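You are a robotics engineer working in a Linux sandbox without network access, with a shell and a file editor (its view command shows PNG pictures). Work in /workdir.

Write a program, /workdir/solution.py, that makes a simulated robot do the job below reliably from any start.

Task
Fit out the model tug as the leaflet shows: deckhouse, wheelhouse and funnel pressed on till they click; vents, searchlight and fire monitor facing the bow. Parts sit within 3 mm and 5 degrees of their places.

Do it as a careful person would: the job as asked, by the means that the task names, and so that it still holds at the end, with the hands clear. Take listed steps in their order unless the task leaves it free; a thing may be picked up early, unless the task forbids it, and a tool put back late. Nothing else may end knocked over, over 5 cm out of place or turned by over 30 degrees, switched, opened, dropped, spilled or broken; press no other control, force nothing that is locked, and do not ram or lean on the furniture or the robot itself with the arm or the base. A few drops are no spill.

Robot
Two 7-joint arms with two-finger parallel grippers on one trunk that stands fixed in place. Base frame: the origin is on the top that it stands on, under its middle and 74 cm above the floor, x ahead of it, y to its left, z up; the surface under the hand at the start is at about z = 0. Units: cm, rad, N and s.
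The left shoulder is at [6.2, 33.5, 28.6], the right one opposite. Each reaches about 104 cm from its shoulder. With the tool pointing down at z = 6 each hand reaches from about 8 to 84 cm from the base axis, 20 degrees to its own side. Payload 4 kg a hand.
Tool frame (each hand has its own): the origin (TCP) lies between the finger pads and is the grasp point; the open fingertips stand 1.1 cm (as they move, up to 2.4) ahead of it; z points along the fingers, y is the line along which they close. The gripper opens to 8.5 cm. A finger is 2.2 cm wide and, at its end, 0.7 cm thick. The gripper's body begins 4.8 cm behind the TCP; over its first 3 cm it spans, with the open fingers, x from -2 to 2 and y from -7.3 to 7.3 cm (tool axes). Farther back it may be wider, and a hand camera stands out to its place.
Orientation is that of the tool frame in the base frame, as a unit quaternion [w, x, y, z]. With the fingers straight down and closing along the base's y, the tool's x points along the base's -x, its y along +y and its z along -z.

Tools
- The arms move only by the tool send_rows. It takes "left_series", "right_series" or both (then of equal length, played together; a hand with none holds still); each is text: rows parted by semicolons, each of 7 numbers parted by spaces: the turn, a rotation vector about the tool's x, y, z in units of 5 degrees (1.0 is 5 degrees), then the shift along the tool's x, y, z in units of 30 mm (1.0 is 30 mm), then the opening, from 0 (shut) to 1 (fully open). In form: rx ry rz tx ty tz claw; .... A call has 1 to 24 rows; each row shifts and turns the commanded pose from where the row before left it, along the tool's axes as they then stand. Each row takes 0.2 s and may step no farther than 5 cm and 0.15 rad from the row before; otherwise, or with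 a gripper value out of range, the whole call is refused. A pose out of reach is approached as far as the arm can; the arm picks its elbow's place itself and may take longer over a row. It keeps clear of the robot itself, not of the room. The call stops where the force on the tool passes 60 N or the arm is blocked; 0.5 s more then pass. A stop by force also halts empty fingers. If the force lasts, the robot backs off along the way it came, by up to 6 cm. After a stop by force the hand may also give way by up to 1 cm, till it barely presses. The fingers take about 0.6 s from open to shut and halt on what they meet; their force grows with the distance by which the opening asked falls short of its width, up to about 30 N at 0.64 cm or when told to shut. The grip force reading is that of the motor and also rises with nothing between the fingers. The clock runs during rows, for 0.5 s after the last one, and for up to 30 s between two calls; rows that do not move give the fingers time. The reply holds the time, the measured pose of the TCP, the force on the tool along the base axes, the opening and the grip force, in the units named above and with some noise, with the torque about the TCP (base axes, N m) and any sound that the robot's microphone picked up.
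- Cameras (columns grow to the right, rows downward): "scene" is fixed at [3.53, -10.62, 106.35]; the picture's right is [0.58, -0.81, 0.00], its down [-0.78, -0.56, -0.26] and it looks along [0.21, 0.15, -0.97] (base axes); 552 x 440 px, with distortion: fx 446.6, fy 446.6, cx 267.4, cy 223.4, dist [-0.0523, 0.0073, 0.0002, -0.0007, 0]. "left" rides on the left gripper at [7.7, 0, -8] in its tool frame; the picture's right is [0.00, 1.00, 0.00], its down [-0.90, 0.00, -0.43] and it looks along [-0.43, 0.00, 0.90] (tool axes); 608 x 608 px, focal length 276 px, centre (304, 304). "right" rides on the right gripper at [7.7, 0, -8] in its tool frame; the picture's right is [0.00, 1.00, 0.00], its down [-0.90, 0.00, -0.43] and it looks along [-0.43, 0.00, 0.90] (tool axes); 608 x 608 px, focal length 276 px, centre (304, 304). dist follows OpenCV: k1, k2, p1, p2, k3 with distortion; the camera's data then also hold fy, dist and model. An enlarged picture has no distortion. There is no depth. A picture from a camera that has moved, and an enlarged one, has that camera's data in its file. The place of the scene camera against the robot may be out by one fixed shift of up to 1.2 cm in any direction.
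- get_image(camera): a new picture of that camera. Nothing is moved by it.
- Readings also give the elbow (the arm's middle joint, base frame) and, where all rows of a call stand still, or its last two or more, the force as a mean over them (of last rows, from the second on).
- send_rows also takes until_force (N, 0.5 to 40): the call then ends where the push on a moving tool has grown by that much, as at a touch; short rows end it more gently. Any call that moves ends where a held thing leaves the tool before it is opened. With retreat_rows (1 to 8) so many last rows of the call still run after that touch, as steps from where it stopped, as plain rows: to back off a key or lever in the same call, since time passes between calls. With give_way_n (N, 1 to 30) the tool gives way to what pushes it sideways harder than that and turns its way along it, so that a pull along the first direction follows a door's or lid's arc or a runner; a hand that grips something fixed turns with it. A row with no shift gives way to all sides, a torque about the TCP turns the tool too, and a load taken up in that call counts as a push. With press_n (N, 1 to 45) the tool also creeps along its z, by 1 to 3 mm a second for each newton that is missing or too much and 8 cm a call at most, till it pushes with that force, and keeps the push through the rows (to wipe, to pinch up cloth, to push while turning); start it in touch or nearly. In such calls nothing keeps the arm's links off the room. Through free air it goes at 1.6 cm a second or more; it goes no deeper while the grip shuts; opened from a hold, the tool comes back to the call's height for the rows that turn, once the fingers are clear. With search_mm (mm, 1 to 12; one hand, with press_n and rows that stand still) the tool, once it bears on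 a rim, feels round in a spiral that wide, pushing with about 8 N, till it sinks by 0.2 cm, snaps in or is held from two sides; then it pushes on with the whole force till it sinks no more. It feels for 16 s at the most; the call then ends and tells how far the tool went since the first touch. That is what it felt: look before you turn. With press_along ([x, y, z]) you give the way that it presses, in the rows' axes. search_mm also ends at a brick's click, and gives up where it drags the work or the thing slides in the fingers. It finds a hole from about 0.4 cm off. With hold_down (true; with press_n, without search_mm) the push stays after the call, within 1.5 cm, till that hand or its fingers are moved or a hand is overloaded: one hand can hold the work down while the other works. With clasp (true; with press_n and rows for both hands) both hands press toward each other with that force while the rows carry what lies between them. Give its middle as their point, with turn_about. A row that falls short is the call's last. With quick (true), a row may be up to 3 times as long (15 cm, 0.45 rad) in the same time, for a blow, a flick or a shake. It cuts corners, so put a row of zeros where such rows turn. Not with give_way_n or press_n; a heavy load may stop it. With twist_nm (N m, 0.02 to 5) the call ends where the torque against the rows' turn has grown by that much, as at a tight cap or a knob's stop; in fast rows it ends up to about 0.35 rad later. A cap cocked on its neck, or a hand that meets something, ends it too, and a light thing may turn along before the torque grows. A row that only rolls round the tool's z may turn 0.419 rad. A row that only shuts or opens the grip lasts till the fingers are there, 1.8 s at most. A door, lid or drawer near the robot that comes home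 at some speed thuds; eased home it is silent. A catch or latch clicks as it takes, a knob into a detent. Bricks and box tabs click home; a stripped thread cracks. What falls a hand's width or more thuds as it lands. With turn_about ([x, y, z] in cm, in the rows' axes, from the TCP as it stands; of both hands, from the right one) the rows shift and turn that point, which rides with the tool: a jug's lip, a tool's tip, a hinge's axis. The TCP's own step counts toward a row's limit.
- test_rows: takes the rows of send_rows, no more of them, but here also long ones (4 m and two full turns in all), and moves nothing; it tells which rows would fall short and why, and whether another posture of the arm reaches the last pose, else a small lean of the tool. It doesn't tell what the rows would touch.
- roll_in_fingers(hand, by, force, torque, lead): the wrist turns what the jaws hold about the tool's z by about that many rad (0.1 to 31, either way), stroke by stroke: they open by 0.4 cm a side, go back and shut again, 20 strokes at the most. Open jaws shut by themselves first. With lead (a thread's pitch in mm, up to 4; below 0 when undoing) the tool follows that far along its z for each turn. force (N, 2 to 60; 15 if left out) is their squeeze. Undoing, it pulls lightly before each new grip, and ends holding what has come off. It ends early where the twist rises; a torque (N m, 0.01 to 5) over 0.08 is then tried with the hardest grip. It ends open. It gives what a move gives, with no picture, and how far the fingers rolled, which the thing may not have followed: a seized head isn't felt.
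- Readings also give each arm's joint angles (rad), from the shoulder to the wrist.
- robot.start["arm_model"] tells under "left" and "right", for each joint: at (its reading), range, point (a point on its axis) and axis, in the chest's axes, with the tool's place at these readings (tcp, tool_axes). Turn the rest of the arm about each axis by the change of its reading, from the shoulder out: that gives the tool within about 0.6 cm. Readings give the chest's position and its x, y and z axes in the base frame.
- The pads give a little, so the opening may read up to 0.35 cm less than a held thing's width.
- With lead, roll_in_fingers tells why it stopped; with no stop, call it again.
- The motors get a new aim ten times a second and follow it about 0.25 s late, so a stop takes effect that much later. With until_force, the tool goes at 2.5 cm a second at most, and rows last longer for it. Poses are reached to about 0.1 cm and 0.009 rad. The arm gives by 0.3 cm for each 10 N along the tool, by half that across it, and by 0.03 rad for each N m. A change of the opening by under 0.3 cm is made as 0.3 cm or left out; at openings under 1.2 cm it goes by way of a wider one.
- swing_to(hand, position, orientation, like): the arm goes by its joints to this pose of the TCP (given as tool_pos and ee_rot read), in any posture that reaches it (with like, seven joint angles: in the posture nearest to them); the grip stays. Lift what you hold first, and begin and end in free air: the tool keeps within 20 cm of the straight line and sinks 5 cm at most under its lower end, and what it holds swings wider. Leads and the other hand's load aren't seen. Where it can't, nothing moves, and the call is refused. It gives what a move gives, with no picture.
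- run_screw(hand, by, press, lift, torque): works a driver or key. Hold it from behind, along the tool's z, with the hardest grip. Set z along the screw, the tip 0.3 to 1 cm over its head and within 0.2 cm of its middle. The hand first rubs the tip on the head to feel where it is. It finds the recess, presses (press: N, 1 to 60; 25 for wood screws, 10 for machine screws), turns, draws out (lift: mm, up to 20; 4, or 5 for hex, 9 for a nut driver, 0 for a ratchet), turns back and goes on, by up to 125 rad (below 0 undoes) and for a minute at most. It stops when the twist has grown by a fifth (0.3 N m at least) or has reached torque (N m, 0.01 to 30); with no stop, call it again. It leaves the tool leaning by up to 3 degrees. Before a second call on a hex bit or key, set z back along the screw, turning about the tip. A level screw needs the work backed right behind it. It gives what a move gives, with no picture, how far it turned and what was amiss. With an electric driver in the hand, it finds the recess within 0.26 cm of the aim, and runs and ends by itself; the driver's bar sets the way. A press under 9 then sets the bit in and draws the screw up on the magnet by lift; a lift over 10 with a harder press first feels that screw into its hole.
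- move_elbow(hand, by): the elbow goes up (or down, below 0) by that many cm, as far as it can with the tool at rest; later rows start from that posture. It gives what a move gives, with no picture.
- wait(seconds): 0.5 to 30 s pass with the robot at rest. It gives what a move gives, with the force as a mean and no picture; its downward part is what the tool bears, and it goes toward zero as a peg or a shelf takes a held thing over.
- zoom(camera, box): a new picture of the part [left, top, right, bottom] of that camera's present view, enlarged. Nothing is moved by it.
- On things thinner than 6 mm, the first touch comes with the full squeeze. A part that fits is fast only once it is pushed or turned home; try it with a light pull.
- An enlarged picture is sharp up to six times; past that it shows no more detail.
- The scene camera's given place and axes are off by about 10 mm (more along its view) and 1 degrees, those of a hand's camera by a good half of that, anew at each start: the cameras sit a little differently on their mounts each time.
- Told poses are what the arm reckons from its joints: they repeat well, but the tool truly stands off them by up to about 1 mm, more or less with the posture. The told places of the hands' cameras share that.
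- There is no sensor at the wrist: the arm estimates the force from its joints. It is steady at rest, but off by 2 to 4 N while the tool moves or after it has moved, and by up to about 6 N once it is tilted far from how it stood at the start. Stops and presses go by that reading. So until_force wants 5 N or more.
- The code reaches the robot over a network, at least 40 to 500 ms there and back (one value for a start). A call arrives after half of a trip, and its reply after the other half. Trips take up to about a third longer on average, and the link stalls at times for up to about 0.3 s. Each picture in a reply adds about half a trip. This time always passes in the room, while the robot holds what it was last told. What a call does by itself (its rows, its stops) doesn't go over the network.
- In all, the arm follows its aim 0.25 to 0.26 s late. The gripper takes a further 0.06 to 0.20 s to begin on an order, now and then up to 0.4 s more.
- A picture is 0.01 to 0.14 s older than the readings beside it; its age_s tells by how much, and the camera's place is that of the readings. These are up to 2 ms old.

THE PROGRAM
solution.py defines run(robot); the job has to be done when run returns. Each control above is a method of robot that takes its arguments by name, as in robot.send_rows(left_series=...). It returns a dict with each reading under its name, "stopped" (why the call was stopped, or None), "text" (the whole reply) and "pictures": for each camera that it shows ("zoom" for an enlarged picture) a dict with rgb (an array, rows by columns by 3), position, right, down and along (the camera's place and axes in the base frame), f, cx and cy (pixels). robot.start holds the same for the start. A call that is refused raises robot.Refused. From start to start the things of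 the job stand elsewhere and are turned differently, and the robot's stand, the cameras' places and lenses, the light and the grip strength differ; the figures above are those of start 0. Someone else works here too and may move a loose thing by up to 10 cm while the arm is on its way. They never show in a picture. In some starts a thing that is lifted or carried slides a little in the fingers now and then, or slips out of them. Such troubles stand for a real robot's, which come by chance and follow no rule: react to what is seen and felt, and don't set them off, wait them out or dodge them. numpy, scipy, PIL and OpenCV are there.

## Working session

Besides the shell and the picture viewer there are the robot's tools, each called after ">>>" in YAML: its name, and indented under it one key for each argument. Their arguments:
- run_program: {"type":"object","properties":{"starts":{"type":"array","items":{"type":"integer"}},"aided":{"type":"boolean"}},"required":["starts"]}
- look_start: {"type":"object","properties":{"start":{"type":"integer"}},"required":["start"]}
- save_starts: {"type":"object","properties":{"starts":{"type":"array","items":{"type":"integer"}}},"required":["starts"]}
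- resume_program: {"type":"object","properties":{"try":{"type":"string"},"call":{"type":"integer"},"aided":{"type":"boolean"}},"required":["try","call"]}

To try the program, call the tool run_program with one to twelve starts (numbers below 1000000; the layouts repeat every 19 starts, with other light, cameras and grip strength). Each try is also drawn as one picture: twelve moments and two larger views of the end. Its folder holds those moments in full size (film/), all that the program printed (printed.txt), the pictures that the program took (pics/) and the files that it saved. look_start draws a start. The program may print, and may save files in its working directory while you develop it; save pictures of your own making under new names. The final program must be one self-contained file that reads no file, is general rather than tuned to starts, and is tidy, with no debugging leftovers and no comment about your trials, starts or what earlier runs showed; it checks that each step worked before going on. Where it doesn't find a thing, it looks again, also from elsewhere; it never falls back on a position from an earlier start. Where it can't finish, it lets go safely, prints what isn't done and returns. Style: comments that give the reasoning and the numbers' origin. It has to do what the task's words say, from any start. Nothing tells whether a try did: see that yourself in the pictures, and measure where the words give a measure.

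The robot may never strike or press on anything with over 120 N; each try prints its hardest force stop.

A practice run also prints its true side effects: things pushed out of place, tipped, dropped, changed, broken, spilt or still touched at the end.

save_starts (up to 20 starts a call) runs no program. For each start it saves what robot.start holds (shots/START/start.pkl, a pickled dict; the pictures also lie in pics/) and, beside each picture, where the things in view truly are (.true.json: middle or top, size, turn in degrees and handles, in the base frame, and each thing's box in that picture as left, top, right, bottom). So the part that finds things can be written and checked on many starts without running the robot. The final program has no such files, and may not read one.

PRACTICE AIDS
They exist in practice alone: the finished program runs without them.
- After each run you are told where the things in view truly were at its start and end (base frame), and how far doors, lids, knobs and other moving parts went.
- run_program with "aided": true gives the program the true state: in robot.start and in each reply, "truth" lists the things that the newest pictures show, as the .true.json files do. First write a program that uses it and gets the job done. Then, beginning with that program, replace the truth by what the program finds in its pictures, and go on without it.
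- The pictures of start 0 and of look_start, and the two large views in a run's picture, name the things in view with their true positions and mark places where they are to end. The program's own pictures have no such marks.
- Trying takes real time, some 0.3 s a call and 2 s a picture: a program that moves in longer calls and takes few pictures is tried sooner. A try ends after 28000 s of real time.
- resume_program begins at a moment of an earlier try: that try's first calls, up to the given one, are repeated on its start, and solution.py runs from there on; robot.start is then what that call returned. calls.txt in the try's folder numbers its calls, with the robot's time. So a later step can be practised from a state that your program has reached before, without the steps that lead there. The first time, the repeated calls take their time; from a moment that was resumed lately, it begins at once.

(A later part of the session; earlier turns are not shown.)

```bash
cd /workdir/dev; cat src/60_plan.py src/70_scout.py
```

```text
# ---------------------------------------------------------------- choosing a grip and a way

Grip = namedtuple("Grip", "cost tool width")  # tool: the tool's pose in the part's frame
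Move = namedtuple("Move", "arm part grip spare target final")  # spare: how much wider than the part the fingers come
SLIGHT, LET_GO, SET_FREE = 0.2, 0.6, 1.6  # how much the fingers open to leave a part: at the least, aboard, and on the table
LIFT = 3.5  # straight up, off any peg or edge, before a part is carried away
EMPTY_FLOOR = 13  # an empty hand travels above the tallest part, wherever that may stand
MOST_LEAN = 58 * DEG  # from upright; beyond that the hand's body comes near the table
LEAST_DROOP = 0.12  # an upright hand at the table has 0.2 at the least
FLIPS = (np.eye(4), turn(Z * np.pi))  # a grip is the same with the hand turned round


def lean(tool):
    return float(np.arccos(np.clip(-tool[2, 2], -1, 1)))


def heading(tool):
    """Where the camera's side of the hand points, once the hand is set upright."""
    x = (tip_onto(tool[:3, 2], -Z) @ tool)[:3, 0]
    return np.arctan2(x[1], x[0])


def upright_tool(position, way):
    return shift(position) @ turn(Z * (way + np.pi)) @ DOWN


def backed(tool, distance):
    return tool @ shift(-distance * Z)


def standoff(part, grip):
    """How far the tool has to back off until its fingertips are clear of the part."""
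    return fingertip(grip.width) - apply(inv(grip.tool), part.shape.corners)[:, 2].min() + 1.0


def routes(arm, start, end, skyline, points):
    """Ways from pose to pose that keep some points of the tool frame above the skyline.

    They go round the arm's foot. The first turns the hand the way that its last joint allows, the second the other way.
    """
    (r0, a0), (r1, a1) = ((np.hypot(x, y), np.arctan2(y, x)) for x, y, _ in (pose[:3, 3] - arm.shoulder for pose in (start, end)))
    first = heading(start)
    spin = wrapped(heading(end) - a1) - wrapped(first - a0) + a1 - a0
    # Where the way bulges out under the shelf, it keeps the wrist below that.
    ceiling = 26 if max(r0, r1) * np.cos(np.clip(0, *sorted((a0, a1)))) > 29 else 99
    for spin in (spin, spin - np.copysign(2 * np.pi, spin)):
        count = int(max(norm(end[:3, 3] - start[:3, 3]) / 3, abs(spin) / 0.25, angle(start[:3, 2], end[:3, 2]) / 0.1)) + 2
        poses = []
        for share in np.linspace(0, 1, count):
            radius, around = r0 + share * (r1 - r0), a0 + share * (a1 - a0)
            blend = start + share * (end - start)
            position = (*(arm.shoulder[:2] + radius * np.array([np.cos(around), np.sin(around)])), min(blend[2, 3], ceiling))
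            poses.append(shift(position) @ tip_onto(-Z, unit(blend[:3, 2])) @ upright_tool(0, first + share * spin))
        clouds = [apply(pose, points) for pose in poses]
        lifts = np.array([max((skyline[Bench.cells(cloud)] - cloud[:, 2]).max(), 0) for cloud in clouds])
        lifts = np.maximum(lifts, [next((lift for lift in range(0, 12, 2) if arm.droop(shift(lift * Z) @ pose) > 0.3), 12)
                                   for pose in poses])
        # It is up one step early, and climbs by no more than 3 cm a step.
        apart = np.abs(np.subtract.outer(np.arange(count), np.arange(count)))
        lifts = (lifts - 3 * np.maximum(apart - 1, 0)).max(1)
        poses = [shift(lift * Z) @ pose for lift, pose in zip(lifts, poses)]
        if lifts.max() < 30 and all(arm.has_room(pose) for pose in poses[1:]):
            yield poses + [end]


def clearance(part, grip, up):
    """How far the hand stays over what a part lies on, when that direction of the part points up."""
    return (apply(grip.tool, gripper(round(grip.width, 1)).corners) @ up).min() - (part.shape.corners @ up).min()


def fitting_grips(part):
    """The grips by which a part can be put on its seat."""
    for axis, height, reach, cost in part.holds:
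        for pitch in DEG * np.arange(-32, 33, 8):
            pinch = frame(np.cross(axis, -Z), axis, -Z, height * Z) @ turn(Y * pitch)
            x, y, z = apply(inv(pinch), part.body.cloud).T
            for depth, aside in grid(np.linspace(reach, 0.3, 2 + int(reach / 0.6)), (0, -0.4, 0.4, -0.8, 0.8)):
                held = y[(abs(x - aside) < PAD_HALF_WIDTH) & (z < depth) & (z > depth - PAD_LENGTH)]
                width = np.ptp(held)
                tool = pinch @ shift((aside, held.min() + width / 2, depth - fingertip(width)))
                for flip in FLIPS:
                    yield Grip(cost + 0.5 * abs(pitch) + 1 - depth / reach + abs(aside), tool @ flip, width)


def any_grips(part, closings):
    """The grips, closing along one of some directions, at which the pads meet a part squarely at opposite places."""
    every = len(part.body.skin) // 3000 + 1
    skin, normals, up = part.body.skin[::every], part.body.skin_normals[::every], part.pose[2, :3]
    for closing in (closing for closing in closings if abs(closing @ up) < 0.75):
        level, facing = unit(np.cross(up, closing)), normals @ closing
        for pitch in DEG * np.arange(-56, 57, 8):
            pinch = frame(level, closing, np.cross(level, closing), skin.mean(0)) @ turn(Y * pitch)
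            x, y, z = (points := apply(inv(pinch), skin)).T
            asides = np.linspace(x.min() - 0.6, x.max() + 0.6, 13)
            for aside, depth in grid(asides, np.linspace(z.min() + 0.4, z.max() + 0.3, 6 + int(np.ptp(z)))):
                inset = np.minimum(PAD_HALF_WIDTH - abs(x - aside), depth - z)
                between_pads = (inset > -0.08) & (z > depth - PAD_LENGTH)
                if not between_pads.any():
                    continue
                low, high = y[between_pads].min(), y[between_pads].max()
                sides = [between_pads & (inset > 0.15) & side
                         for side in ((y < low + 0.08) & (facing < -0.85), (y > high - 0.08) & (facing > 0.85))]
                if not (sides[0].any() and sides[1].any() and 0.2 < high - low < 7):
                    continue
                tool = pinch @ shift((aside, (low + high) / 2, depth - fingertip(high - low)))
                first, second = (points[side][::side.sum() // 40 + 1, ::2] for side in sides)
                skew = cdist(first, second).min() / (high - low)
                if skew < 0.3:
                    # Best are deep grips on faces that lie flat against the pads, near the part's middle.
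                    cost = sum(5 * (1 - abs(facing[side]).max()) + max(0.7 - inset[side].max(), 0) for side in sides)
                    cost += 3 * skew + 0.2 * norm(first.mean(0)) + 0.3 / (high - low)
                    for flip in FLIPS:
                        yield Grip(cost, tool @ flip, high - low)


def square_closings(part):
    """The part's own axes; and, since a round one may lie on any side, the level direction across it."""
    up = part.pose[2, :3]
    return [X, Y, Z] + ([unit(np.cross(Z, up))] if part.rolls and abs(up[2]) < 0.9 else [])


def oblique_closings(part):
    return [apply(turn(Z * way) @ turn(Y * slope), X) @ part.pose[:3, :3]
            for way, slope in DEG * grid(range(0, 180, 15), (0, -18, 18))]


def tightness(part, grip, pose, spare, others):
    """A cost for how near the hand comes to other things as it takes or leaves a part there; None if too near."""
    tool, shut, opened = pose @ grip.tool, gripper(round(grip.width, 1)), gripper(round(grip.width + spare, 1))
    itself = [Thing(part.name, part.body, pose)]
    retreat = [(opened, backed(tool, back)) for back in (0, 1, 2.2, standoff(part, grip))]
    least = 0.6
    for hand, where in retreat + [(shut, shift(lift * Z) @ tool) for lift in (0, 1.5, 3.5)]:
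        least = gap(hand, where, others, least)
        if least < 0.06:
            return None
    # Behind the fingers the hand's shape is known less well.
    if gap(hand_body(), tool, others + itself) < 0.7 or any(gap(hand, where, itself, 0.1) < 0.04 for hand, where in retreat):
        return None
    return 0.12 / least - 0.2


def has_way_out(arm, part, grip, pose):
    """Whether the arm has room to hold a part there, to lift it, and to back off from it."""
    tool = pose @ grip.tool
    poses = (tool, backed(tool, standoff(part, grip)), shift(LIFT * Z) @ tool)
    return all(map(arm.has_room, poses)) and min(map(arm.droop, poses)) > LEAST_DROOP


def pickup(bench, arm, part, grip):
    """A cost for taking a part by a grip, and the spare opening that there is room for; None if it cannot be done."""
    if has_way_out(arm, part, grip, part.pose):
        for spare, extra in ((1.5, 0), (0.9, 0.4), (0.5, 1.2)):
            cost = tightness(part, grip, part.pose, spare, bench.things(part))
            if cost is not None:
                return cost + extra, spare
    return None


def release(move, others):
    """A cost for leaving a part at its target; None if it cannot be done. On a seat, a slight opening has to do if need be."""
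    for spare, extra in ((LET_GO, 0), (SLIGHT, 1)) if move.final else ((SET_FREE, 0),):
        cost = tightness(move.part, move.grip, move.target, spare, others)
        if cost is not None:
            return (cost + extra) * move.final
    return None


def load_points(part, grip):
    return np.vstack([gripper(round(grip.width, 1)).cloud, apply(inv(grip.tool), part.shape.cloud[::5])])


def can_do(bench, move):
    """Whether the arm gets to the part and from there to the target, by the robot's own judgement."""
    arm, part, grip = move.arm, move.part, move.grip
    take, leave = part.pose @ grip.tool, move.target @ grip.tool
    back = standoff(part, grip)
    for there in routes(arm, arm.pose, backed(take, back), bench.skyline(EMPTY_FLOOR), gripper(FULLY_OPEN).cloud):
        if arm.reaches(thinned(there) + [take]):
            skyline = bench.skyline(bench.ship_top() + 1 if move.final else LIFT, part)
            return any(arm.reaches(thinned(there) + [take] + thinned(onward) + [backed(leave, back)])
                       for onward in routes(arm, take, leave, skyline, load_points(part, grip)))
    return False


def usable(part, grips, stances, most_lean, most_drop):
    """Pair grips with stances, each a cost and the part's direction that is to point up.

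    Gives, cheapest first, rows of cost, grip, that direction, and the height from which the part
    has to drop because a fingertip would meet the floor before it does.
    """
    rows = []
    for grip in grips:
        taking = lean(tool := part.pose @ grip.tool)
        if taking < MOST_LEAN and clearance(part, grip, part.pose[2, :3]) > 0.08:
            # Grips within some 30 degrees and 5 cm of one that failed come later.
            failures = sum(np.exp(-norm((tool - failed) * (1.4, 1.4, 1.4, 0.2)) ** 2) for failed in part.failures)
            for cost, up in stances:
                leaving, drop = angle(-grip.tool[:3, 2], up), max(0.12 - clearance(part, grip, up), 0)
                if leaving < most_lean and drop <= most_drop:
                    rows.append((grip.cost + cost + failures + taking ** 2 + 2 * leaving ** 2 + 4 * drop, grip, up, drop))
    return sorted(rows, key=lambda row: row[0])


def best_move(bench, arm, part, rows, targets, final=False, wanted=lambda target: True):
    """The cheapest move by one of the usable rows to one of the targets(up, drop), each a cost and a pose.

    The tests take time, so each is made only when a move has come to be the cheapest without it.
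    """
    others, tried, number, asked = bench.things(part), Counter(), itertools.count(), 0
    queue = [(cost + arm.strain(part.pose @ grip.tool), next(number), "take", (grip, up, drop))
             for cost, grip, up, drop in rows if arm.has_room(part.pose @ grip.tool)]
    heapq.heapify(queue)
    while queue and asked < 30:
        cost, _, test, item = heapq.heappop(queue)
        if test == "take":
            grip, up, drop = item
            kind = grip.tool[:3, :3].tobytes() + up.tobytes()
            if (final or tried[kind] < 1 and len(tried) < 12) and (taken := pickup(bench, arm, part, grip)):
                tried[kind] += 1
                for extra, target in targets(up, drop):
                    if has_way_out(arm, part, grip, target):
                        heapq.heappush(queue, (cost + taken[0] + extra + arm.strain(target @ grip.tool), next(number), "leave",
                                               Move(arm, part, grip, taken[1], target, final)))
        elif test == "leave":
            if (extra := release(item, others)) is not None:
                heapq.heappush(queue, (cost + extra, next(number), "reach", item))
        elif wanted(item.target):
            if can_do(bench, item):
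                return item
            asked += 1
    return None


def set_downs(part, spots):
    """Targets for best_move: the part at each of some spots, turned every way."""
    def targets(up, drop):
        turns = headings(12) @ tip_onto(up, Z)[:3, :3]
        return [(0.15 * rank, pose) for rank, spot in enumerate(spots) for pose in resting(part.shape, turns, spot, [spot[2] + drop])]
    return targets


def standing_up(part):
    """The stances in which a part ends on its foot. A squat one need not be upright: it topples there by itself."""
    up = part.pose[2, :3]
    shorts = () if part.rolls or not 60 * DEG < angle(up, Z) < 125 * DEG else DEG * np.array([10, 20, 28, 42])
    return [(0, Z)] + [(8 * short, apply(turn(short * unit(np.cross(Z, up))), Z)) for short in shorts]


def plan(bench, arm, part):
    """The next move for a part: to its seat; else to stand it up; else to where, or onto a side from which, it can be stood up."""
    seats = [(0, bench.hull.pose @ seat) for seat in part.seats]
    grips = sorted(fitting_grips(part), key=lambda grip: grip.cost)
    if all(tightness(part, grip, seats[0][1], SLIGHT, bench.things(part)) is None for grip in grips):
        grips = any_grips(part, square_closings(part) + oblique_closings(part)[::3])  # later parts crowd the seat
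    rows = usable(part, grips, [(0, Z)], part.most_lean, 0)
    move = best_move(bench, arm, part, rows, lambda up, drop: seats, final=True)
    if move:
        return move
    rightings = usable(part, any_grips(part, square_closings(part)), standing_up(part), MOST_LEAN, 0.9)
    move = best_move(bench, arm, part, rightings, set_downs(part, bench.free_spots(arm, part)))
    if move:
        return move
    kinds = {}  # for each way that the hand can point, a grip that would do if the part lay free
    for _, grip, _, _ in rightings[:200]:
        if grip.tool[:3, :3].tobytes() not in kinds and tightness(part, grip, part.pose, 1.5, []) is not None:
            kinds[grip.tool[:3, :3].tobytes()] = grip

    def can_be_righted(pose):
        return any(has_way_out(arm, part, grip, pose) and arm.strain(pose @ grip.tool) < 0.8
                   and tightness(part, grip, pose, 1.5, bench.things(part)) is not None for grip in kinds.values())

    if kinds or part.pose[2, 2] > 0.5:
        return plan_aside(bench, arm, part, [part.pose[2, :3]], lambda pose: not kinds or pose[2, 2] > 0.85 or can_be_righted(pose))
< truncated lines 275-278 >
...ambda target: True):
    """A move that takes a part to where there is room: upright, or else with one of some directions up."""
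    for closings in (square_closings(part), oblique_closings(part)):
        rows = usable(part, any_grips(part, closings), [(0, Z)] + [(1, up) for up in ups], MOST_LEAN, 0.7)
        move = best_move(bench, arm, part, rows, set_downs(part, bench.free_spots(arm, part)), wanted=wanted)
        if move:
            return move
    return None
# ---------------------------------------------------------------- getting about and looking

# Where the camera stands (x, y for the left hand) and which way it lies from the fingers while
# it surveys its half of the table. Four headings let the camera's own errors be told apart.
STATIONS = [(32, 37, 90), (40, 22, 0), (32, 14, -90), (22, 22, -170)]
PARK = (31, 47, 90)
LOOSE = [0.25] * 3 + [6 * DEG] * 3  # the spread of a loose part's pose after the search
WAIST = 1.8  # about the height of a loose part's middle
FROM_AFAR = 0.27  # the share of its outline that makes a part worth a closer look


class ShipMoved(Setback):
    """A step did not work, and the ship may not be where it is thought to be."""


class Scout:
    """Moves the hands over the bench, and keeps what is known of it up to date."""

    def __init__(self, robot):
        self.bench = Bench()
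        self.arms = [Arm(robot, "right"), Arm(robot, "left")]
        self.active = None  # the arm that is not parked
        self.calibrated = []  # the arms whose cameras are known
        self.surveys = Counter()

    @staticmethod
    def station(arm, x, y, way, height):
        return upright_tool((x, y * arm.sign, height), way * DEG * arm.sign) @ shift(-MOUNT[0, 3] * X)

    def unfold(self):
        """A shelf hangs over the far side of the table: both wrists come out from under it before they rise."""
        for arm in self.arms:
            arm.go([shift((31 - arm.pose[0, 3], 26 * arm.sign - arm.pose[1, 3], 0)) @ arm.pose])
        for arm in self.arms:
            arm.swing(self.station(arm, *PARK, 32))

    @staticmethod
    def above(arm, spot):
        """An upright pose as nearly over a spot as the arm has room for, with the camera outward."""
        outward = (spot - arm.shoulder)[:2]
        over = np.clip(arm.shoulder[:2] + unit(outward) * max(norm(outward), 22), (20, RIGHT_WALL + 19), (44, 55))
        return upright_tool((*over, 22), np.arctan2(outward[1], outward[0]))

    def travel(self, arm, end):
        """Take an empty hand to a pose, with its wrist the right way round."""
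        if arm.bent_backwards():  # with the hand nearly in line with the forearm, it takes only a small swing to mend that
            spot = (48, 33 * arm.sign, 24)
            self.cross_over(arm, about(spot, turn(-Y * 28 * DEG)) @ upright_tool(spot, np.pi / 2))
            arm.swing(arm.pose)
        self.cross_over(arm, end)

    def cross_over(self, arm, end):
        """Take an empty hand over everything to a pose."""
        skyline, hand = self.bench.skyline(EMPTY_FLOOR), gripper(FULLY_OPEN).cloud
        ways = list(routes(arm, arm.pose, end, skyline, hand))
        if not ways:  # a hand that leans towards a wall has to rise and come upright first
            arm.go([upright_tool(self.above(arm, arm.pose[:3, 3])[:3, 3], heading(arm.pose))], 10)
            ways = list(routes(arm, arm.pose, end, skyline, hand))
        if not ways:
            raise Setback(f"the {arm.side} arm finds no way")
        if not arm.follow(ways, 22):
            # The wrist has wound itself up. A swing may sink by 5 cm, so it is made high up.
            arm.go([shift(max(27 - arm.pose[2, 3], 0) * Z) @ arm.pose])
            arm.swing(shift(max(27 - end[2, 3], 0) * Z) @ end)
            if not arm.follow([[arm.pose, end]], 22):
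                raise Setback(f"the {arm.side} arm falls short")

    def use(self, arm):
        """Only one arm is over the table's middle at a time."""
        if self.active not in (arm, None):
            self.travel(self.active, self.station(self.active, *PARK, 32))
        self.active = arm
        return arm

    def arms_for(self, spot):
        """The arms, the nearer one first."""
        return sorted(self.arms, key=lambda arm: norm(arm.shoulder - spot) - 12 * (arm is self.active))

    def survey(self, arm):
        """Four views of an arm's half of the table. When they have to be taken again, it is from other places."""
        arm.opening, views, again = FULLY_OPEN, [], self.surveys[arm] % 3
        self.surveys[arm] += 1
        for x, y, way in STATIONS:
            self.travel(self.use(arm), self.station(arm, x - 1.5 * again, y, way + 10 * again, 36 - 1.5 * again))
            views.append(arm.look(box((8, 55), sorted((-16 * arm.sign, 55 * arm.sign)), 0), 16))
        return views

    def overlook(self, spot, *regions):
        """Two views of each region (points and the detail wanted), from above a spot to its left and right."""
        arm = self.use(self.arms_for(spot)[0])
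        poses = [self.above(arm, spot) @ shift(aside * Y) for aside in (-8, 8)]
        arm.opening, skyline, views = FULLY_OPEN, self.bench.skyline(EMPTY_FLOOR), []
        for pose in sorted(poses, key=arm.distance):
            cloud = apply(pose, gripper(FULLY_OPEN).cloud)
            self.travel(arm, shift(np.clip((skyline[Bench.cells(cloud)] - cloud[:, 2]).max(), 0, 4.5) * Z) @ pose)
            views.append([arm.look(*region) for region in regions])
        return list(zip(*views))

    # ------------------------------------------------------------ the big things

    def find_upright(self, thing, views, spot):
        self.bench.stage(views, thing, *self.bench.parts)
        poses = [settle_level(thing.shape, views, pose, 0.5, 2 * DEG, [0.8, 0.5, 0.3])
                 for pose in search_upright(thing.shape, views, np.array(spot))]
        thing.pose = max(poses, key=lambda pose: sum(support(thing.shape, views, pose)[1:3]))

    def circle_ship(self, arm):
        """Three near views of the whole hull."""
        hull, views = self.bench.hull, []
        over = hull.pose[:3, 3] + max(20, self.bench.ship_top() + 4) * Z
        for way in (-140, -20, 100):
            self.travel(arm, upright_tool(over, way * DEG * arm.sign) @ shift(-2.5 * X))
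            views.append(arm.look(apply(hull.pose, hull.shape.corners)))
        return views

    def get_bearings(self, arm):
        """Find how this hand's camera sits, the big things, and the parts on its side."""
        bench, views = self.bench, self.survey(arm)
        board, middle = bench.boards[arm.side], np.array([32, 28 * arm.sign, WAIST])

        # The board's plain outline is caught from afar, though the views disagree by up to 3 cm at first.
        def trial(pose):
            error, (pose,) = calibrate(views, [(board.shape, pose)], np.eye(4), [2.5, 2, 1.5, 1, 0.6, 0.3])
            return support(board.shape, views, pose).outline, error

        guesses = [search_upright(board.shape, [view], middle)[0] for view in views]
        arm.mount_error = trial(max(guesses, key=lambda pose: trial(pose)[0]))[1]
        for thing, spot in ((bench.hull, (28, 0, 0)), (board, middle), (bench.leaflet, (58, 0, 0)), (bench.basket, (42, 58, 0))):
            if (thing.pose is None or thing is bench.hull) and spot[1] * arm.sign >= 0:
                self.find_upright(thing, views, spot)
        near = self.circle_ship(arm)
        bench.stage(views, *bench.things())
        arm.mount_error, (bench.hull.pose, board.pose) = calibrate(
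            views + near, [(bench.hull.shape, bench.hull.pose), (board.shape, board.pose)], arm.mount_error,
            [0.8, 0.5, 0.3, 0.2, 0.15])
        if not all(convincing(support(bench.hull.shape, some, bench.hull.pose), 0.4) for some in (views, near[-1:])):
            raise Setback("the hull is not made out")
        self.calibrated.append(arm)
        self.find_parts(views, middle, 26, [part for part in bench.parts if part.pose is None and part.side == arm.side])

    def see_ship(self, views, spot):
        """Make the ship's pose exact near a spot. Tells whether the views show it about where it was."""
        bench = self.bench
        members = [(bench.hull.shape, np.eye(4))] + [(part.shape, part.aboard) for part in bench.fitted()]
        before, pivot = bench.hull.pose, apply(inv(bench.hull.pose), spot)

        def place(x):
            return [inv(view.camera) @ nudged(before, x, pivot) @ aboard for view in views for _, aboard in members]

        def attempt(swing):
            pose = nudged(before, fit([(shape, view) for view in views for shape, _ in members], place,
                                      [0.2, 0.2, 1e-3, 1e-4, 1e-4, swing], [0.4, 0.25, 0.12, 0.07], 900), pivot)
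            evidence = [support(shape, views, pose @ aboard) for shape, aboard in members]
            weights = [each.shown * shape.radius + 1e-6 for each, (shape, _) in zip(evidence, members)]
            return np.average([each.outline for each in evidence], weights=weights), pose

        # A close view tells the heading less well than the survey did, so that is kept unless the view is against it.
        bench.stage(views)
        kept, swung = attempt(1e-5), attempt(DEG)
        outline, pose = swung if swung[0] > kept[0] + 0.08 else kept
        if outline > 0.4:
            bench.move_ship(pose)
        return outline > 0.4

    def find_ship(self):
        """Find the ship anew. Only views of all of it from several sides tell bow from stern."""
        bench, hull, views = self.bench, self.bench.hull, self.survey(self.active)
        self.find_upright(hull, views, hull.centre)
        bench.move_ship(hull.pose)
        views += self.circle_ship(self.active)
        bench.stage(views)
        bench.move_ship(settle_level(hull.shape, views, hull.pose, 0.3, DEG, [0.5, 0.3, 0.2, 0.15]))

    def visit_ship(self, part):
        """Two views of a fitted part, with the ship's pose made sure."""
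        (views,) = self.overlook(part.centre, (part.surroundings(2.5), 0))
        if not self.see_ship(views, part.centre):
            self.find_ship()
            (views,) = self.overlook(part.centre, (part.surroundings(2.5), 0))
            self.see_ship(views, part.centre)
        return views

    # ------------------------------------------------------------ the parts

    def find_part(self, part, views, spots, outline, masked=False):
        """Look for a part near some spots, with or without what lies beneath masked out."""
        ground = self.bench.beneath(spots[0])
        self.bench.stage(views, part, *(thing for thing, _ in ground if not masked))
        poses = [*search(part.shape, views, spots, ground, 6), *([] if part.pose is None else [part.pose])]
        self.bench.stage(views, part)
        poses = np.array([settle(part.shape, views, pose, LOOSE, [0.3, 0.2, 0.12]) for pose in poses])
        pose, evidence = likeliest(part.shape, views, poses[over_ground(part.shape, poses, ground) > -0.25])
        part.pose = self.at_rest(part, views, pose) if convincing(evidence, outline) else None

    def at_rest(self, part, views, pose):
        """The pose made more exact by knowing that the part lies on something level."""
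        centre = apply(pose, part.shape.centre)
        if angle(pose[:3, 2], Z) < (6 if part.rolls else 2.5) * DEG:
            pose = about(centre, tip_onto(pose[:3, 2], Z)) @ pose
        lowest = apply(pose, part.shape.corners)[:, 2].min()
        level = min([0, *(level for _, level in self.bench.beneath(centre))], key=lambda level: abs(level - lowest))
        if abs(level - lowest) < 0.35:
            pose = shift((level - lowest) * Z) @ pose
        return settle_level(part.shape, views, pose, 0.2, 3 * DEG, [0.2, 0.1])

    def find_parts(self, views, middle, reach, parts):
        """Look for parts all over a region: the conspicuous ones first, so that they mislead no other search."""
        for count, outline, masked in ((7, 0.38, True), (14, FROM_AFAR, False)):
            for part in sorted(parts, key=lambda part: -len(part.shape.skin)):
                if part.pose is None:
                    self.bench.stage(views, *(thing for thing, _ in self.bench.beneath(middle) if not masked))
                    self.find_part(part, views, likely_spots(part.shape, views, middle, reach, count), outline, masked)

    def check_neighbours(self, part, views):
        """Make sure that the things round a part are still in their places."""
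        bench = self.bench
        for thing in [bench.hull, *bench.boards.values(), *(other for other in bench.loose() if other is not part)]:
            bench.stage(views)
            evidence = support(thing.shape, views, settle_level(thing.shape, views, thing.pose, 0.1, DEG, [0.3, 0.2]))
            if evidence.shown < 0.5 or convincing(evidence, FROM_AFAR):
                continue
            if thing is bench.hull:
                self.find_ship()
            elif thing in bench.parts:
                thing.lose(thing.centre)
            else:
                self.find_upright(thing, views, thing.centre)

    def confirm(self, part):
        """Look closely at where a part is thought to be. Tells whether it is there."""
        spot = part.centre
        close, wide = self.overlook(spot, (part.surroundings(3), 0), (spot + box(15, 15, 0), 18))
        self.check_neighbours(part, wide)
        self.find_part(part, close, [spot], 0.45)
        if part.pose is None:
            part.lose(spot if part.lost_at is None else part.lost_at)
            self.find_parts(wide, np.append(spot[:2], WAIST), 13, [part])
            return False
        part.lost_at = None
        return True

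    def hiding_places(self, part):
        """The middles of the regions to search for a part, nearest first to where it was lost or should have been."""
        spot = self.bench.boards[part.side].centre if part.lost_at is None else part.lost_at
        on_deck = apply(self.bench.hull.pose, np.array([(-8, 0, DECK + 1), (8, 0, DECK + 1), (0, 0, UPPER_DECK + 1)]))
        middles = [np.append(spot[:2], WAIST), *on_deck, *grid((20, 42), range(-44, 45, 22), [WAIST])]
        return sorted(middles, key=lambda middle: norm((middle - spot)[:2]))

    def locate(self, part):
        """Make sure of a loose part's pose, and search for it if it is not where it was."""
        def confirmed():  # a look that fails may turn the part up near by, which takes a second one
            return any(part.pose is not None and self.confirm(part) for _ in range(2))

        if confirmed():
            return
        for middle in self.hiding_places(part):
            part.pose = None
            self.find_parts(*self.overlook(middle, (middle + box(17, 17, 0), 25)), middle, 15, [part])
            if confirmed():
                return
        part.pose = None
        raise Setback(f"the {part.name} is nowhere to be seen")
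```

```bash
cd /workdir/dev; cat src/80_job.py; cat src/55_kit.py
```

```text
# ---------------------------------------------------------------- handling a part

ON_PEG = 0.4  # a part that stays this far over its seat stands on top of a peg: they are 0.6 to 0.85 cm tall
OVER_PEGS = 1.0


class Transfer:
    """One move: a part is taken, and then fitted or set down."""

    def __init__(self, scout, move):
        self.scout, self.bench, self.move = scout, scout.bench, move
        self.arm, self.part, self.grip = move.arm, move.part, move.grip

    def carry_out(self):
        origin, target = self.part.pose, self.move.target
        seat = inv(self.bench.hull.pose) @ target
        try:
            origin = self.take()
            if self.move.final and norm((origin - target)[:3, 3]) < 0.25 and origin[2, 2] > 0.999:
                self.turn_on_peg(seat)
                return
            self.go_to(shift(LIFT * Z) @ origin, 5)
            self.check_grip(self.look())
            if self.move.final:
                self.fit_on(seat)
            else:
                self.set_down(target)
        except Exception:
            self.part.failures.append(origin @ self.move.grip.tool)
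            if self.holds():
                self.put_back(origin)
            raise

    def take(self):
        """Close the fingers on the part, after a last look. Gives the pose in which it lay."""
        arm, part, grip = self.arm, self.part, self.grip
        back = standoff(part, grip)
        arm.opening = min(grip.width + 3, FULLY_OPEN)
        self.scout.travel(arm, backed(part.pose @ grip.tool, back))
        view = arm.look(part.surroundings(0.5))
        self.bench.stage([view], part)
        pose = settle_level(part.shape, [view], part.pose, 0.2, 1.5 * DEG, [0.35, 0.2, 0.1])
        if support(part.shape, [view], pose).outline < 0.4:  # colours do not tell here, in the hand's shadow
            raise Setback(f"the {part.name} does not lie as it did")
        part.pose, tool = pose, pose @ grip.tool
        arm.opening = min(grip.width + self.move.spare, FULLY_OPEN)
        arm.go([backed(tool, back - 0.5)], rest=2)
        if arm.go([backed(tool, 0.3)], 2.5, until_force=8):
            arm.go([tool], 2.5, 1, until_force=8)
        if arm.distance(tool) < 0.25:
            arm.trim(tool, 0.07)
            arm.grip(0)
        if abs(arm.width - grip.width) > 0.4:
            self.let_go(self.move.spare)
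            raise Setback(f"the fingers did not get hold of the {part.name}")
        # The closing fingers centre the part; across them it stays where it was.
        self.grip = grip._replace(tool=grip.tool @ shift((inv(tool) @ arm.pose)[:3, 3] * (1, 0, 1)))
        return pose

    def holds(self):
        return self.arm.opening == 0 and self.arm.width > 0.12

    def carried(self):
        return self.arm.pose @ inv(self.grip.tool)

    def check_hold(self):
        if not self.holds():
            self.part.lose(self.arm.pose[:3, 3])
            raise Setback(f"the {self.part.name} slipped out of the fingers")

    def go_to(self, pose, speed):
        """Move the part straight to a pose."""
        done = self.arm.go([pose @ self.grip.tool], speed, 1)
        self.check_hold()
        if not done:
            raise Setback(f"the {self.part.name} was stopped on its way")

    def carry_to(self, pose, floor):
        """Move the part over everything to a pose."""
        ways = routes(self.arm, self.arm.pose, pose @ self.grip.tool, self.bench.skyline(floor, self.part),
                      load_points(self.part, self.grip))
        try:
            if not self.arm.follow(ways, 14):
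                raise Setback(f"the {self.arm.side} arm finds no way with the {self.part.name}")
        finally:
            self.check_hold()

    def look(self, *more_points):
        """A view of the part in the fingers, and of the 2 cm below it into which it may have slid."""
        self.part.pose = self.carried()
        points = self.part.surroundings(0.5)
        return self.arm.look(np.vstack([points, points - 2 * Z, *more_points]))

    def check_grip(self, view):
        """See whether the part has slid between the pads, and if so where it is now.

        One view tells little about distance. So a small shift is taken for an error of the grip,
        which is sideways, and a larger one for a slide, which goes down unless the view is against that.
        """
        part, tool = self.part, view.hand[1]
        self.bench.stage([view], part)
        expected, pinch = tool @ inv(self.grip.tool), apply(tool, (fingertip(self.grip.width) - 0.6) * Z)
        across = tool[:3, 1]
        ways = np.array([unit(np.cross(across, Z)), across, -Z])

        def slid(x):  # sideways, across the pads, down, pitch between the pads, and roll about its own axis
            return shift(x[:3] @ ways) @ about(pinch, turn(across * x[3])) @ expected @ turn(Z * x[4])

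        def best_fit(starts, spread):
            fits = [start + fit([(part.shape, view)], lambda x: [inv(view.camera) @ slid(start + x)], spread, [0.3, 0.2, 0.1, 0.06])
                    for start in starts]
            return max(((support(part.shape, [view], slid(x)).outline, tuple(x)) for x in fits))

        still, sliding = np.zeros((1, 5)), [0.01, 0.05, 0.4, 6 * DEG, 8 * DEG if part.rolls else 1e-4]
        outline, x = best_fit(still, [0.1, 0.1, 1e-3, 1e-4, 1e-4])
        shifted = abs(x[0]) > 0.12
        if shifted or outline < max(0.62, best_fit(still, sliding)[0] - 0.12):
            rolls = (0, -0.35, 0.35) if part.rolls else [0]
            found = best_fit(grid([0], [0], (0, 0.4, 0.8), (0, -0.2, 0.2), rolls), sliding)
            if found[0] < 0.62:
                starts = grid((0, -0.5, 0.5), [0], np.arange(0, 2.6, 0.5), (0, -0.25, 0.25), [0])
                found = max(found, best_fit(starts, [0.2, *sliding[1:]]))
            if found[0] > outline + (-0.06 if shifted and found[1][2] > 0.1 else 0.1):
                print(f"The {part.name} has slid in the fingers.")
                outline, x = found
        if outline < 0.36:
            raise Setback(f"the {part.name} is not in the fingers as it should be")
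        part.pose, self.grip = slid(x), self.grip._replace(tool=inv(slid(x)) @ tool)

    def let_go(self, spare):
        self.arm.grip(max(self.grip.width, self.arm.width * self.holds()) + spare)
        self.arm.go([backed(self.arm.pose, standoff(self.part, self.grip))], 4)

    def lay(self, target):
        """Lower the part until it touches, and leave it there."""
        self.arm.go([shift(height * Z) @ target @ self.grip.tool for height in (1, -0.4)], 1, until_force=5)
        self.let_go(SET_FREE)
        self.part.pose = target

    def set_down(self, target):
        self.carry_to(shift(2 * Z) @ target, LIFT)
        self.check_grip(self.look())
        self.lay(target)

    def put_back(self, origin):
        """Leave the part where it came from, or failing that on whatever is beneath it."""
        try:
            self.go_to(shift(LIFT * Z) @ self.carried(), 5)
            self.carry_to(shift(LIFT * Z) @ origin, LIFT)
            self.lay(origin)
        finally:
            if self.holds():
                self.lay(shift(-self.carried()[2, 3] * Z) @ self.carried())

    def take_aim(self, seat):
        """Look at the part and its seat together, so that the camera's errors cancel. Gives the seat's pose."""
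        bench = self.bench
        target = bench.hull.pose @ seat
        view = self.look(apply(target, self.part.shape.corners), target[:3, 3] + box(3.5, 3.5, 0))
        self.check_grip(view)
        if not self.scout.see_ship([view], target[:3, 3]):
            raise ShipMoved("the ship is not where it was")
        return bench.hull.pose @ seat

    def fit_on(self, seat):
        arm, part, bench = self.arm, self.part, self.bench
        floor, clicks = bench.ship_top() + 1, arm.clicks
        hover = shift((floor - seat[2, 3]) * Z)  # over all of the ship, in case that has been moved
        for _ in range(2):
            self.carry_to(hover @ bench.hull.pose @ seat, floor)
            target = self.take_aim(seat)
            self.go_to(shift(self.leeway(target) + (OVER_PEGS + 0.3) * Z) @ target, 4)
            target = self.take_aim(seat)
            if self.thread(target):
                break
            self.go_to(shift((floor - self.carried()[2, 3]) * Z) @ self.carried(), 4)
        else:
            raise ShipMoved(f"the {part.name} does not find its pegs")
        if part.clicks:
            self.press_till_click(clicks)
        self.leave_aboard(seat)
        if part.clicks and arm.clicks == clicks:  # the pads slid along it: push on its top instead
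            arm.grip(0)
            clear = arm.pose
            arm.go([target @ self.grip.tool], 1.5, until_force=6)
            self.press_till_click(clicks)
            arm.go([clear], 4)
        if part.clicks and arm.clicks == clicks:
            part.flaw = "was not heard to click"

    def turn_on_peg(self, seat):
        """A part that sits on its peg but faces the wrong way need not come off."""
        spin = turn_between(self.part.pose, self.move.target)[2]
        self.arm.go([about(self.part.pose[:3, 3], turn(Z * spin)) @ self.arm.pose], 4, 1)
        self.leave_aboard(seat)

    def leave_aboard(self, seat):
        part = self.part
        part.pose, part.aboard = self.bench.hull.pose @ seat, seat
        opened = gripper(round(self.grip.width + LET_GO, 1))
        cramped = gap(opened, part.pose @ self.grip.tool, self.bench.things(part)) < 0
        self.let_go(0.75 * LET_GO if cramped else LET_GO)

    def leeway(self, target):
        """The step aside that keeps part and hand farthest from their neighbours on the way down to the pegs."""
        others, hand = self.bench.things(self.part), gripper(round(self.grip.width, 1))
        if gap(hand, target @ self.grip.tool, others) < 0:
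            raise Setback(f"the fingers are in the way of the {self.part.name} as they hold it now")

        def room(aside):
            pose = shift(aside + 1.5 * Z) @ target
            return gap(hand, pose @ self.grip.tool, others, gap(self.part.body, pose, others, 0.4))

        return max(0.25 * grid((0, -1, 1), (0, -1, 1), [0]) @ target[:3, :3].T, key=room)

    def thread(self, target):
        """Lower the part onto its pegs. Tells whether it went on."""
        arm, home = self.arm, target @ self.grip.tool
        arm.trim(shift(OVER_PEGS * Z) @ home, 0.04)
        arm.go([shift(-0.3 * Z) @ home], 0.6, until_force=6)
        self.check_hold()
        arm.press_down(10, 5)  # the pegs' cones draw it in
        if (arm.pose - home)[2, 3] > ON_PEG:
            arm.press_down(10, 2, search_mm=3)
        self.check_hold()
        return (arm.pose - home)[2, 3] < ON_PEG

    def press_till_click(self, clicks):
        """Push fits take up to 24 N, and the force is told to within 6 N."""
        for force in (30, 40):
            if self.arm.clicks == clicks:
                self.arm.press_down(force, 10)


# ---------------------------------------------------------------- the job

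MOST_TURN = 3 * DEG  # of the 5 degrees allowed: two views tell a turn to within 2
MOST_MOVES = 16  # for one part: four at the most if all goes well
MOST_ROUNDS = 4  # of setting parts right, since that may in turn disturb a neighbour


def inspect(scout, part):
    """Look at a fitted part. One that is not well within 3 mm and 5 degrees of its place counts as loose again."""
    views, bench = scout.visit_ship(part), scout.bench
    seated = bench.hull.pose @ part.aboard
    bench.stage(views, part)
    pose = settle(part.shape, views, seated, [0.1, 0.1, 0.3, DEG, DEG, 6 * DEG], [0.4, 0.2, 0.1, 0.06])
    off, turned_by = apply(pose, part.shape.centre) - part.centre, turn_between(seated, pose)
    if len(part.seats) > 2:  # round
        turned_by[2] = 0
    if not convincing(support(part.shape, views, pose), 0.4) or norm(off - 0.1 * Z) > 0.25 or norm(turned_by) > MOST_TURN:
        if part.clicks:  # a pull on it would lift the ship
            part.flaw = "does not sit right"
        else:
            print(f"The {part.name} needs setting right.")
            part.pose, part.aboard = pose, None


def next_move(scout, part):
    """A move that brings a part on, by either arm; else one that gets it away from its neighbours."""
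    bench = scout.bench
    scout.locate(part)
    for other in bench.parts:
        if other.pose is None:
            scout.locate(other)
    for arm in sorted(scout.arms, key=lambda arm: norm(arm.shoulder - part.centre)):
        if move := plan(bench, scout.use(arm), part):
            return move
    gaps = {other: norm(other.centre - part.centre) - other.shape.radius - part.shape.radius
            for other in bench.loose() if other is not part}
    for other in sorted((other for other in gaps if gaps[other] < 5), key=gaps.get) + [part]:
        scout.locate(other)
        if move := plan_aside(bench, scout.active, other, [other.pose[2, :3]]):
            return move
    raise Setback(f"there is no way to take the {part.name}")


def persist(robot, done, step, tries):
    """Repeat a step until it is done."""
    for _ in range(tries):
        if not done():
            try:
                step()
            except (Setback, robot.Refused) as setback:
                print(f"Setback: {setback}.")
    if not done():
        raise Setback("too many tries")


def fit_out(robot, scout):
    def advance():
        try:
            Transfer(scout, next_move(scout, part)).carry_out()
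        except ShipMoved:
            scout.find_ship()
            raise
        if part.aboard is not None:
            inspect(scout, part)

    scout.unfold()
    for arm in scout.arms:
        persist(robot, lambda: arm in scout.calibrated, lambda: scout.get_bearings(arm), 3)
    parts = scout.bench.parts
    for _ in range(MOST_ROUNDS):
        for part in parts:
            persist(robot, lambda: part.aboard is not None, advance, MOST_MOVES)
        # What only stands on its pegs may have been brushed since. The parts on the roof vouch for that.
        for part in parts:
            if not part.clicks and part.name != "roof":
                inspect(scout, part)
        if scout.bench.fitted() == parts:
            return


def run(robot):
    scout = Scout(robot)
    try:
        fit_out(robot, scout)
    except Exception as error:  # whatever it was, the part in hand has been put down
        print(f"Stopped: {error}.")
    try:
        scout.use(None)
    except (Setback, robot.Refused) as setback:
        print(f"The hand is not parked: {setback}.")
    undone = [f"the {part.name} {part.flaw or 'is not in its place'}" for part in scout.bench.parts
              if part.flaw or part.aboard is None]
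    print(f"Not done: {'; '.join(undone)}." if undone else "The tug is fitted out.")
# ---------------------------------------------------------------- what is where

# These come on board B, and are looked for on its side first.
ON_THE_RIGHT = ("windlass", "wheelhouse", "roof", "fire monitor", "searchlight", "mast")
UPPER_DECK, TOP_DECK = DECK + 2.4, DECK + 5.8  # the tops of the deckhouse and of the roof


class Thing:
    """shape is what the cameras see of a thing, body what the fingers meet."""

    def __init__(self, name, shape, pose=None):
        self.name, self.shape, self.body, self.pose = name, shape, shape, pose

    @property
    def centre(self):
        return apply(self.pose, self.shape.centre)

    @property
    def top(self):
        return apply(self.pose, self.shape.corners)[:, 2].max()

    def surroundings(self, margin):
        """Points that enclose it, with a margin."""
        return (apply(self.pose, self.shape.corners)[:, None] + margin * directions(12)).reshape(-1, 3)


class Part(Thing):
    """A part of the kit.

    seat is its place in the hull's frame, and ways tells how many turns about the vertical look
    alike there. Each hold names the axis along which the fingers close, the height at which they
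    pinch, how far their tips should reach past that, and a cost.
    """

    def __init__(self, name, solids, seat, ways, holds, clicks=False, rolls=False, body=None):
        super().__init__(name, Shape(solids))
        self.body = Shape(body) if body else self.shape
        self.seats = [shift(seat) @ turn(Z * 2 * np.pi * way / ways) for way in range(ways)]
        self.holds, self.clicks, self.rolls = holds, clicks, rolls
        self.most_lean = (18 if clicks else 34) * DEG  # of the hand that fits it: a hard push is best made straight
        self.side = "right" if name in ON_THE_RIGHT else "left"
        self.aboard = None  # its pose in the hull's frame, once it is fitted
        self.flaw = None  # what is wrong with it there, if that cannot be mended
        self.lost_at = None  # where it was last, while its pose is not known
        self.failures = []  # the poses in which the tool took it, in moves that went wrong

    def lose(self, spot):
        self.lost_at, self.pose, self.aboard = spot, None, None


def kit():
    """The parts in the leaflet's order. The seats are those of the pegs that its arrows point at."""
    around = [apply(turn(Z * step * np.pi / 6), X) for step in range(6)]
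    return [Part("deckhouse", deckhouse(), (0.4, 0, DECK), 1, [(Y, 1.9, 1.1, 0)], clicks=True),
            Part("windlass", windlass(), (10.1, 0, DECK), 2, [(X, 0.7, 0.5, 0), (Y, 0.7, 0.5, 0.3)]),
            Part("winch", winch(), (-7.9, 0, DECK), 2, [(Y, 0.7, 0.5, 0), (X, 0.7, 0.5, 0.3)], body=winch_body()),
            Part("lifeboat", lifeboat(), (-11.3, 0, DECK), 2, [(X, 1.6, 0.7, 0), (Y, 1.6, 0.7, 4)]),
            Part("flagstaff", flagstaff(), (-13.9, 0, DECK), 1, [(Y, 1.15, 0.7, 0)], rolls=True),
            Part("port vent", vent(), (-4.5, 1.4, UPPER_DECK), 1, [(X, 2.4, 1.0, 0)], rolls=True),
            Part("starboard vent", vent(), (-4.5, -1.4, UPPER_DECK), 1, [(X, 2.4, 1.0, 0)], rolls=True),
            Part("funnel", funnel(), (-1.6, 0, UPPER_DECK), 12, [(axis, 3.4, 1.4, 0) for axis in around], clicks=True, rolls=True),
            Part("wheelhouse", wheelhouse(), (4.3, 0, UPPER_DECK), 1, [(Y, 1.8, 1.1, 0), (X, 1.8, 0.8, 0.2)], clicks=True),
            Part("roof", roof(), (4.3, 0, UPPER_DECK + 2.4), 1, [(Y, 0.65, 0.45, 0), (X, 0.65, 0.45, 0.2)]),
            Part("fire monitor", monitor(), (4.6, 1.2, TOP_DECK), 1, [(Y, 0.75, 0.5, 0)], rolls=True),
            Part("searchlight", searchlight(), (4.6, -1.2, TOP_DECK), 1, [(X, 1.8, 0.8, 0)], rolls=True),
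            Part("mast", mast(), (1.3, 0, UPPER_DECK), 2, [(X, 5.9, 0.9, 0), (Y, 1.4, 0.7, 1)], rolls=True)]


def gap(shape, pose, things, limit=1.0):
    """How far, up to a limit, a shape stays from the table and from some things."""
    least = min(limit, apply(pose, shape.corners)[:, 2].min())
    for thing in things:
        if least > 0 and norm(thing.centre - apply(pose, shape.centre)) < shape.radius + thing.shape.radius + limit:
            relative = inv(thing.pose) @ pose
            least = min(thing.body.distance(apply(relative, shape.cloud), least).min(),
                        shape.distance(apply(inv(relative), thing.body.cloud), least).min())
    return least


class Bench:
    """All that stands on the table, as far as it has been found."""
    CORNER, SIZE = np.array([-20, -80]), (110, 170)  # of the maps of the table, in cells of 1 cm

    def __init__(self):
        self.hull = Thing("hull", Shape(*hull(), spacing=0.15))
        self.boards = {"left": Thing("left board", Shape(board([(0, 0.2), (6.2, 0.2), (6.6, -6.3)]), spacing=0.25)),
                       "right": Thing("right board", Shape(board([(-6.2, 0), (0, 0), (6.2, 0)]), spacing=0.25))}
        self.label = Shape(label(), spacing=0.5)
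        self.leaflet = Thing("leaflet", Shape(*leaflet(), spacing=0.5))
        self.basket = Thing("basket", Shape(*basket(), spacing=0.5))
        self.post, self.feet = Thing("post", post(), np.eye(4)), Thing("feet", feet(), np.eye(4))
        self.parts = kit()

    def things(self, *apart_from):
        everything = [*self.boards.values(), *self.parts, self.hull, self.leaflet, self.basket, self.post, self.feet]
        return [thing for thing in everything if thing.pose is not None and thing not in apart_from]

    def fitted(self):
        return [part for part in self.parts if part.aboard is not None]

    def loose(self):
        return [part for part in self.parts if part.aboard is None and part.pose is not None]

    def ship_top(self):
        return max(thing.top for thing in [self.hull] + self.fitted())

    def beneath(self, spot):
        """What a part at about this height may lie on besides the table, each with the level of its top."""
        if spot[2] < DECK:
            return [(board, BOARD) for board in self.boards.values() if board.pose is not None]
        tops = {"hull": DECK, "deckhouse": UPPER_DECK, "wheelhouse": UPPER_DECK + 2.4, "roof": TOP_DECK}
        return [(thing, tops[thing.name]) for thing in [self.hull] + self.fitted() if thing.name in tops]

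    def move_ship(self, pose):
        self.hull.pose = pose
        for part in self.fitted():
            part.pose = pose @ part.aboard

    def stage(self, views, *apart_from):
        """Tell views what is known to stand in them. Of the boards, only the labels can be taken for a part."""
        boards = self.boards.values()
        for view in views:
            view.stage([(self.label if thing in boards else thing.shape, thing.pose) for thing in self.things(*apart_from)])

    @classmethod
    def cells(cls, points):
        return tuple(np.clip(np.round(points[:, :2] - cls.CORNER).astype(int), 0, np.array(cls.SIZE) - 1).T)

    def heights(self, *apart_from):
        heights = np.zeros(self.SIZE, np.float32)
        for thing in self.things(*apart_from):
            points = apply(thing.pose, thing.shape.cloud)
            np.maximum.at(heights, self.cells(points), points[:, 2])
        return heights

    def skyline(self, floor, *apart_from):
        """The heights that a travelling hand stays above: a floor, 2 cm from everything, and the walls.

        The arms' feet cannot be climbed over; the robot itself keeps clear of those.
        """
        heights = np.maximum(cv2.dilate(self.heights(self.feet, *apart_from), np.ones((5, 5), np.uint8)) + 2, floor)
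        heights[BACK_WALL - self.CORNER[0]:] = heights[:, :RIGHT_WALL - self.CORNER[1]] = 99
        return heights

    def free_spots(self, arm, part):
        """A few level places within easy reach, as far from other things as may be."""
        heights = self.heights(part)
        room = cv2.distanceTransform((heights < BOARD + 0.8).astype(np.uint8), cv2.DIST_L2, 5).ravel()
        footprint = np.ones((2 * int(min(part.shape.radius, 3) + 1) + 1,) * 2, np.uint8)
        level = (cv2.dilate(heights, footprint) - cv2.erode(heights, footprint) < 0.15).ravel()
        places = np.column_stack([grid(*map(range, self.SIZE)) + self.CORNER, heights.ravel()])
        merit = np.minimum(room, 9) - 0.25 * norm(places - (34, 24 * arm.sign, 0), axis=1)
        merit[~level | (room < part.shape.radius + 1) | (norm((places - arm.shoulder)[:, :2], axis=1) < 25)] = -99
        spots = []
        while len(spots) < 10 and merit.max() > -3:
            spots.append(places[merit.argmax()])
            merit[norm(places - spots[-1], axis=1) < 6] = -99
        return spots
```

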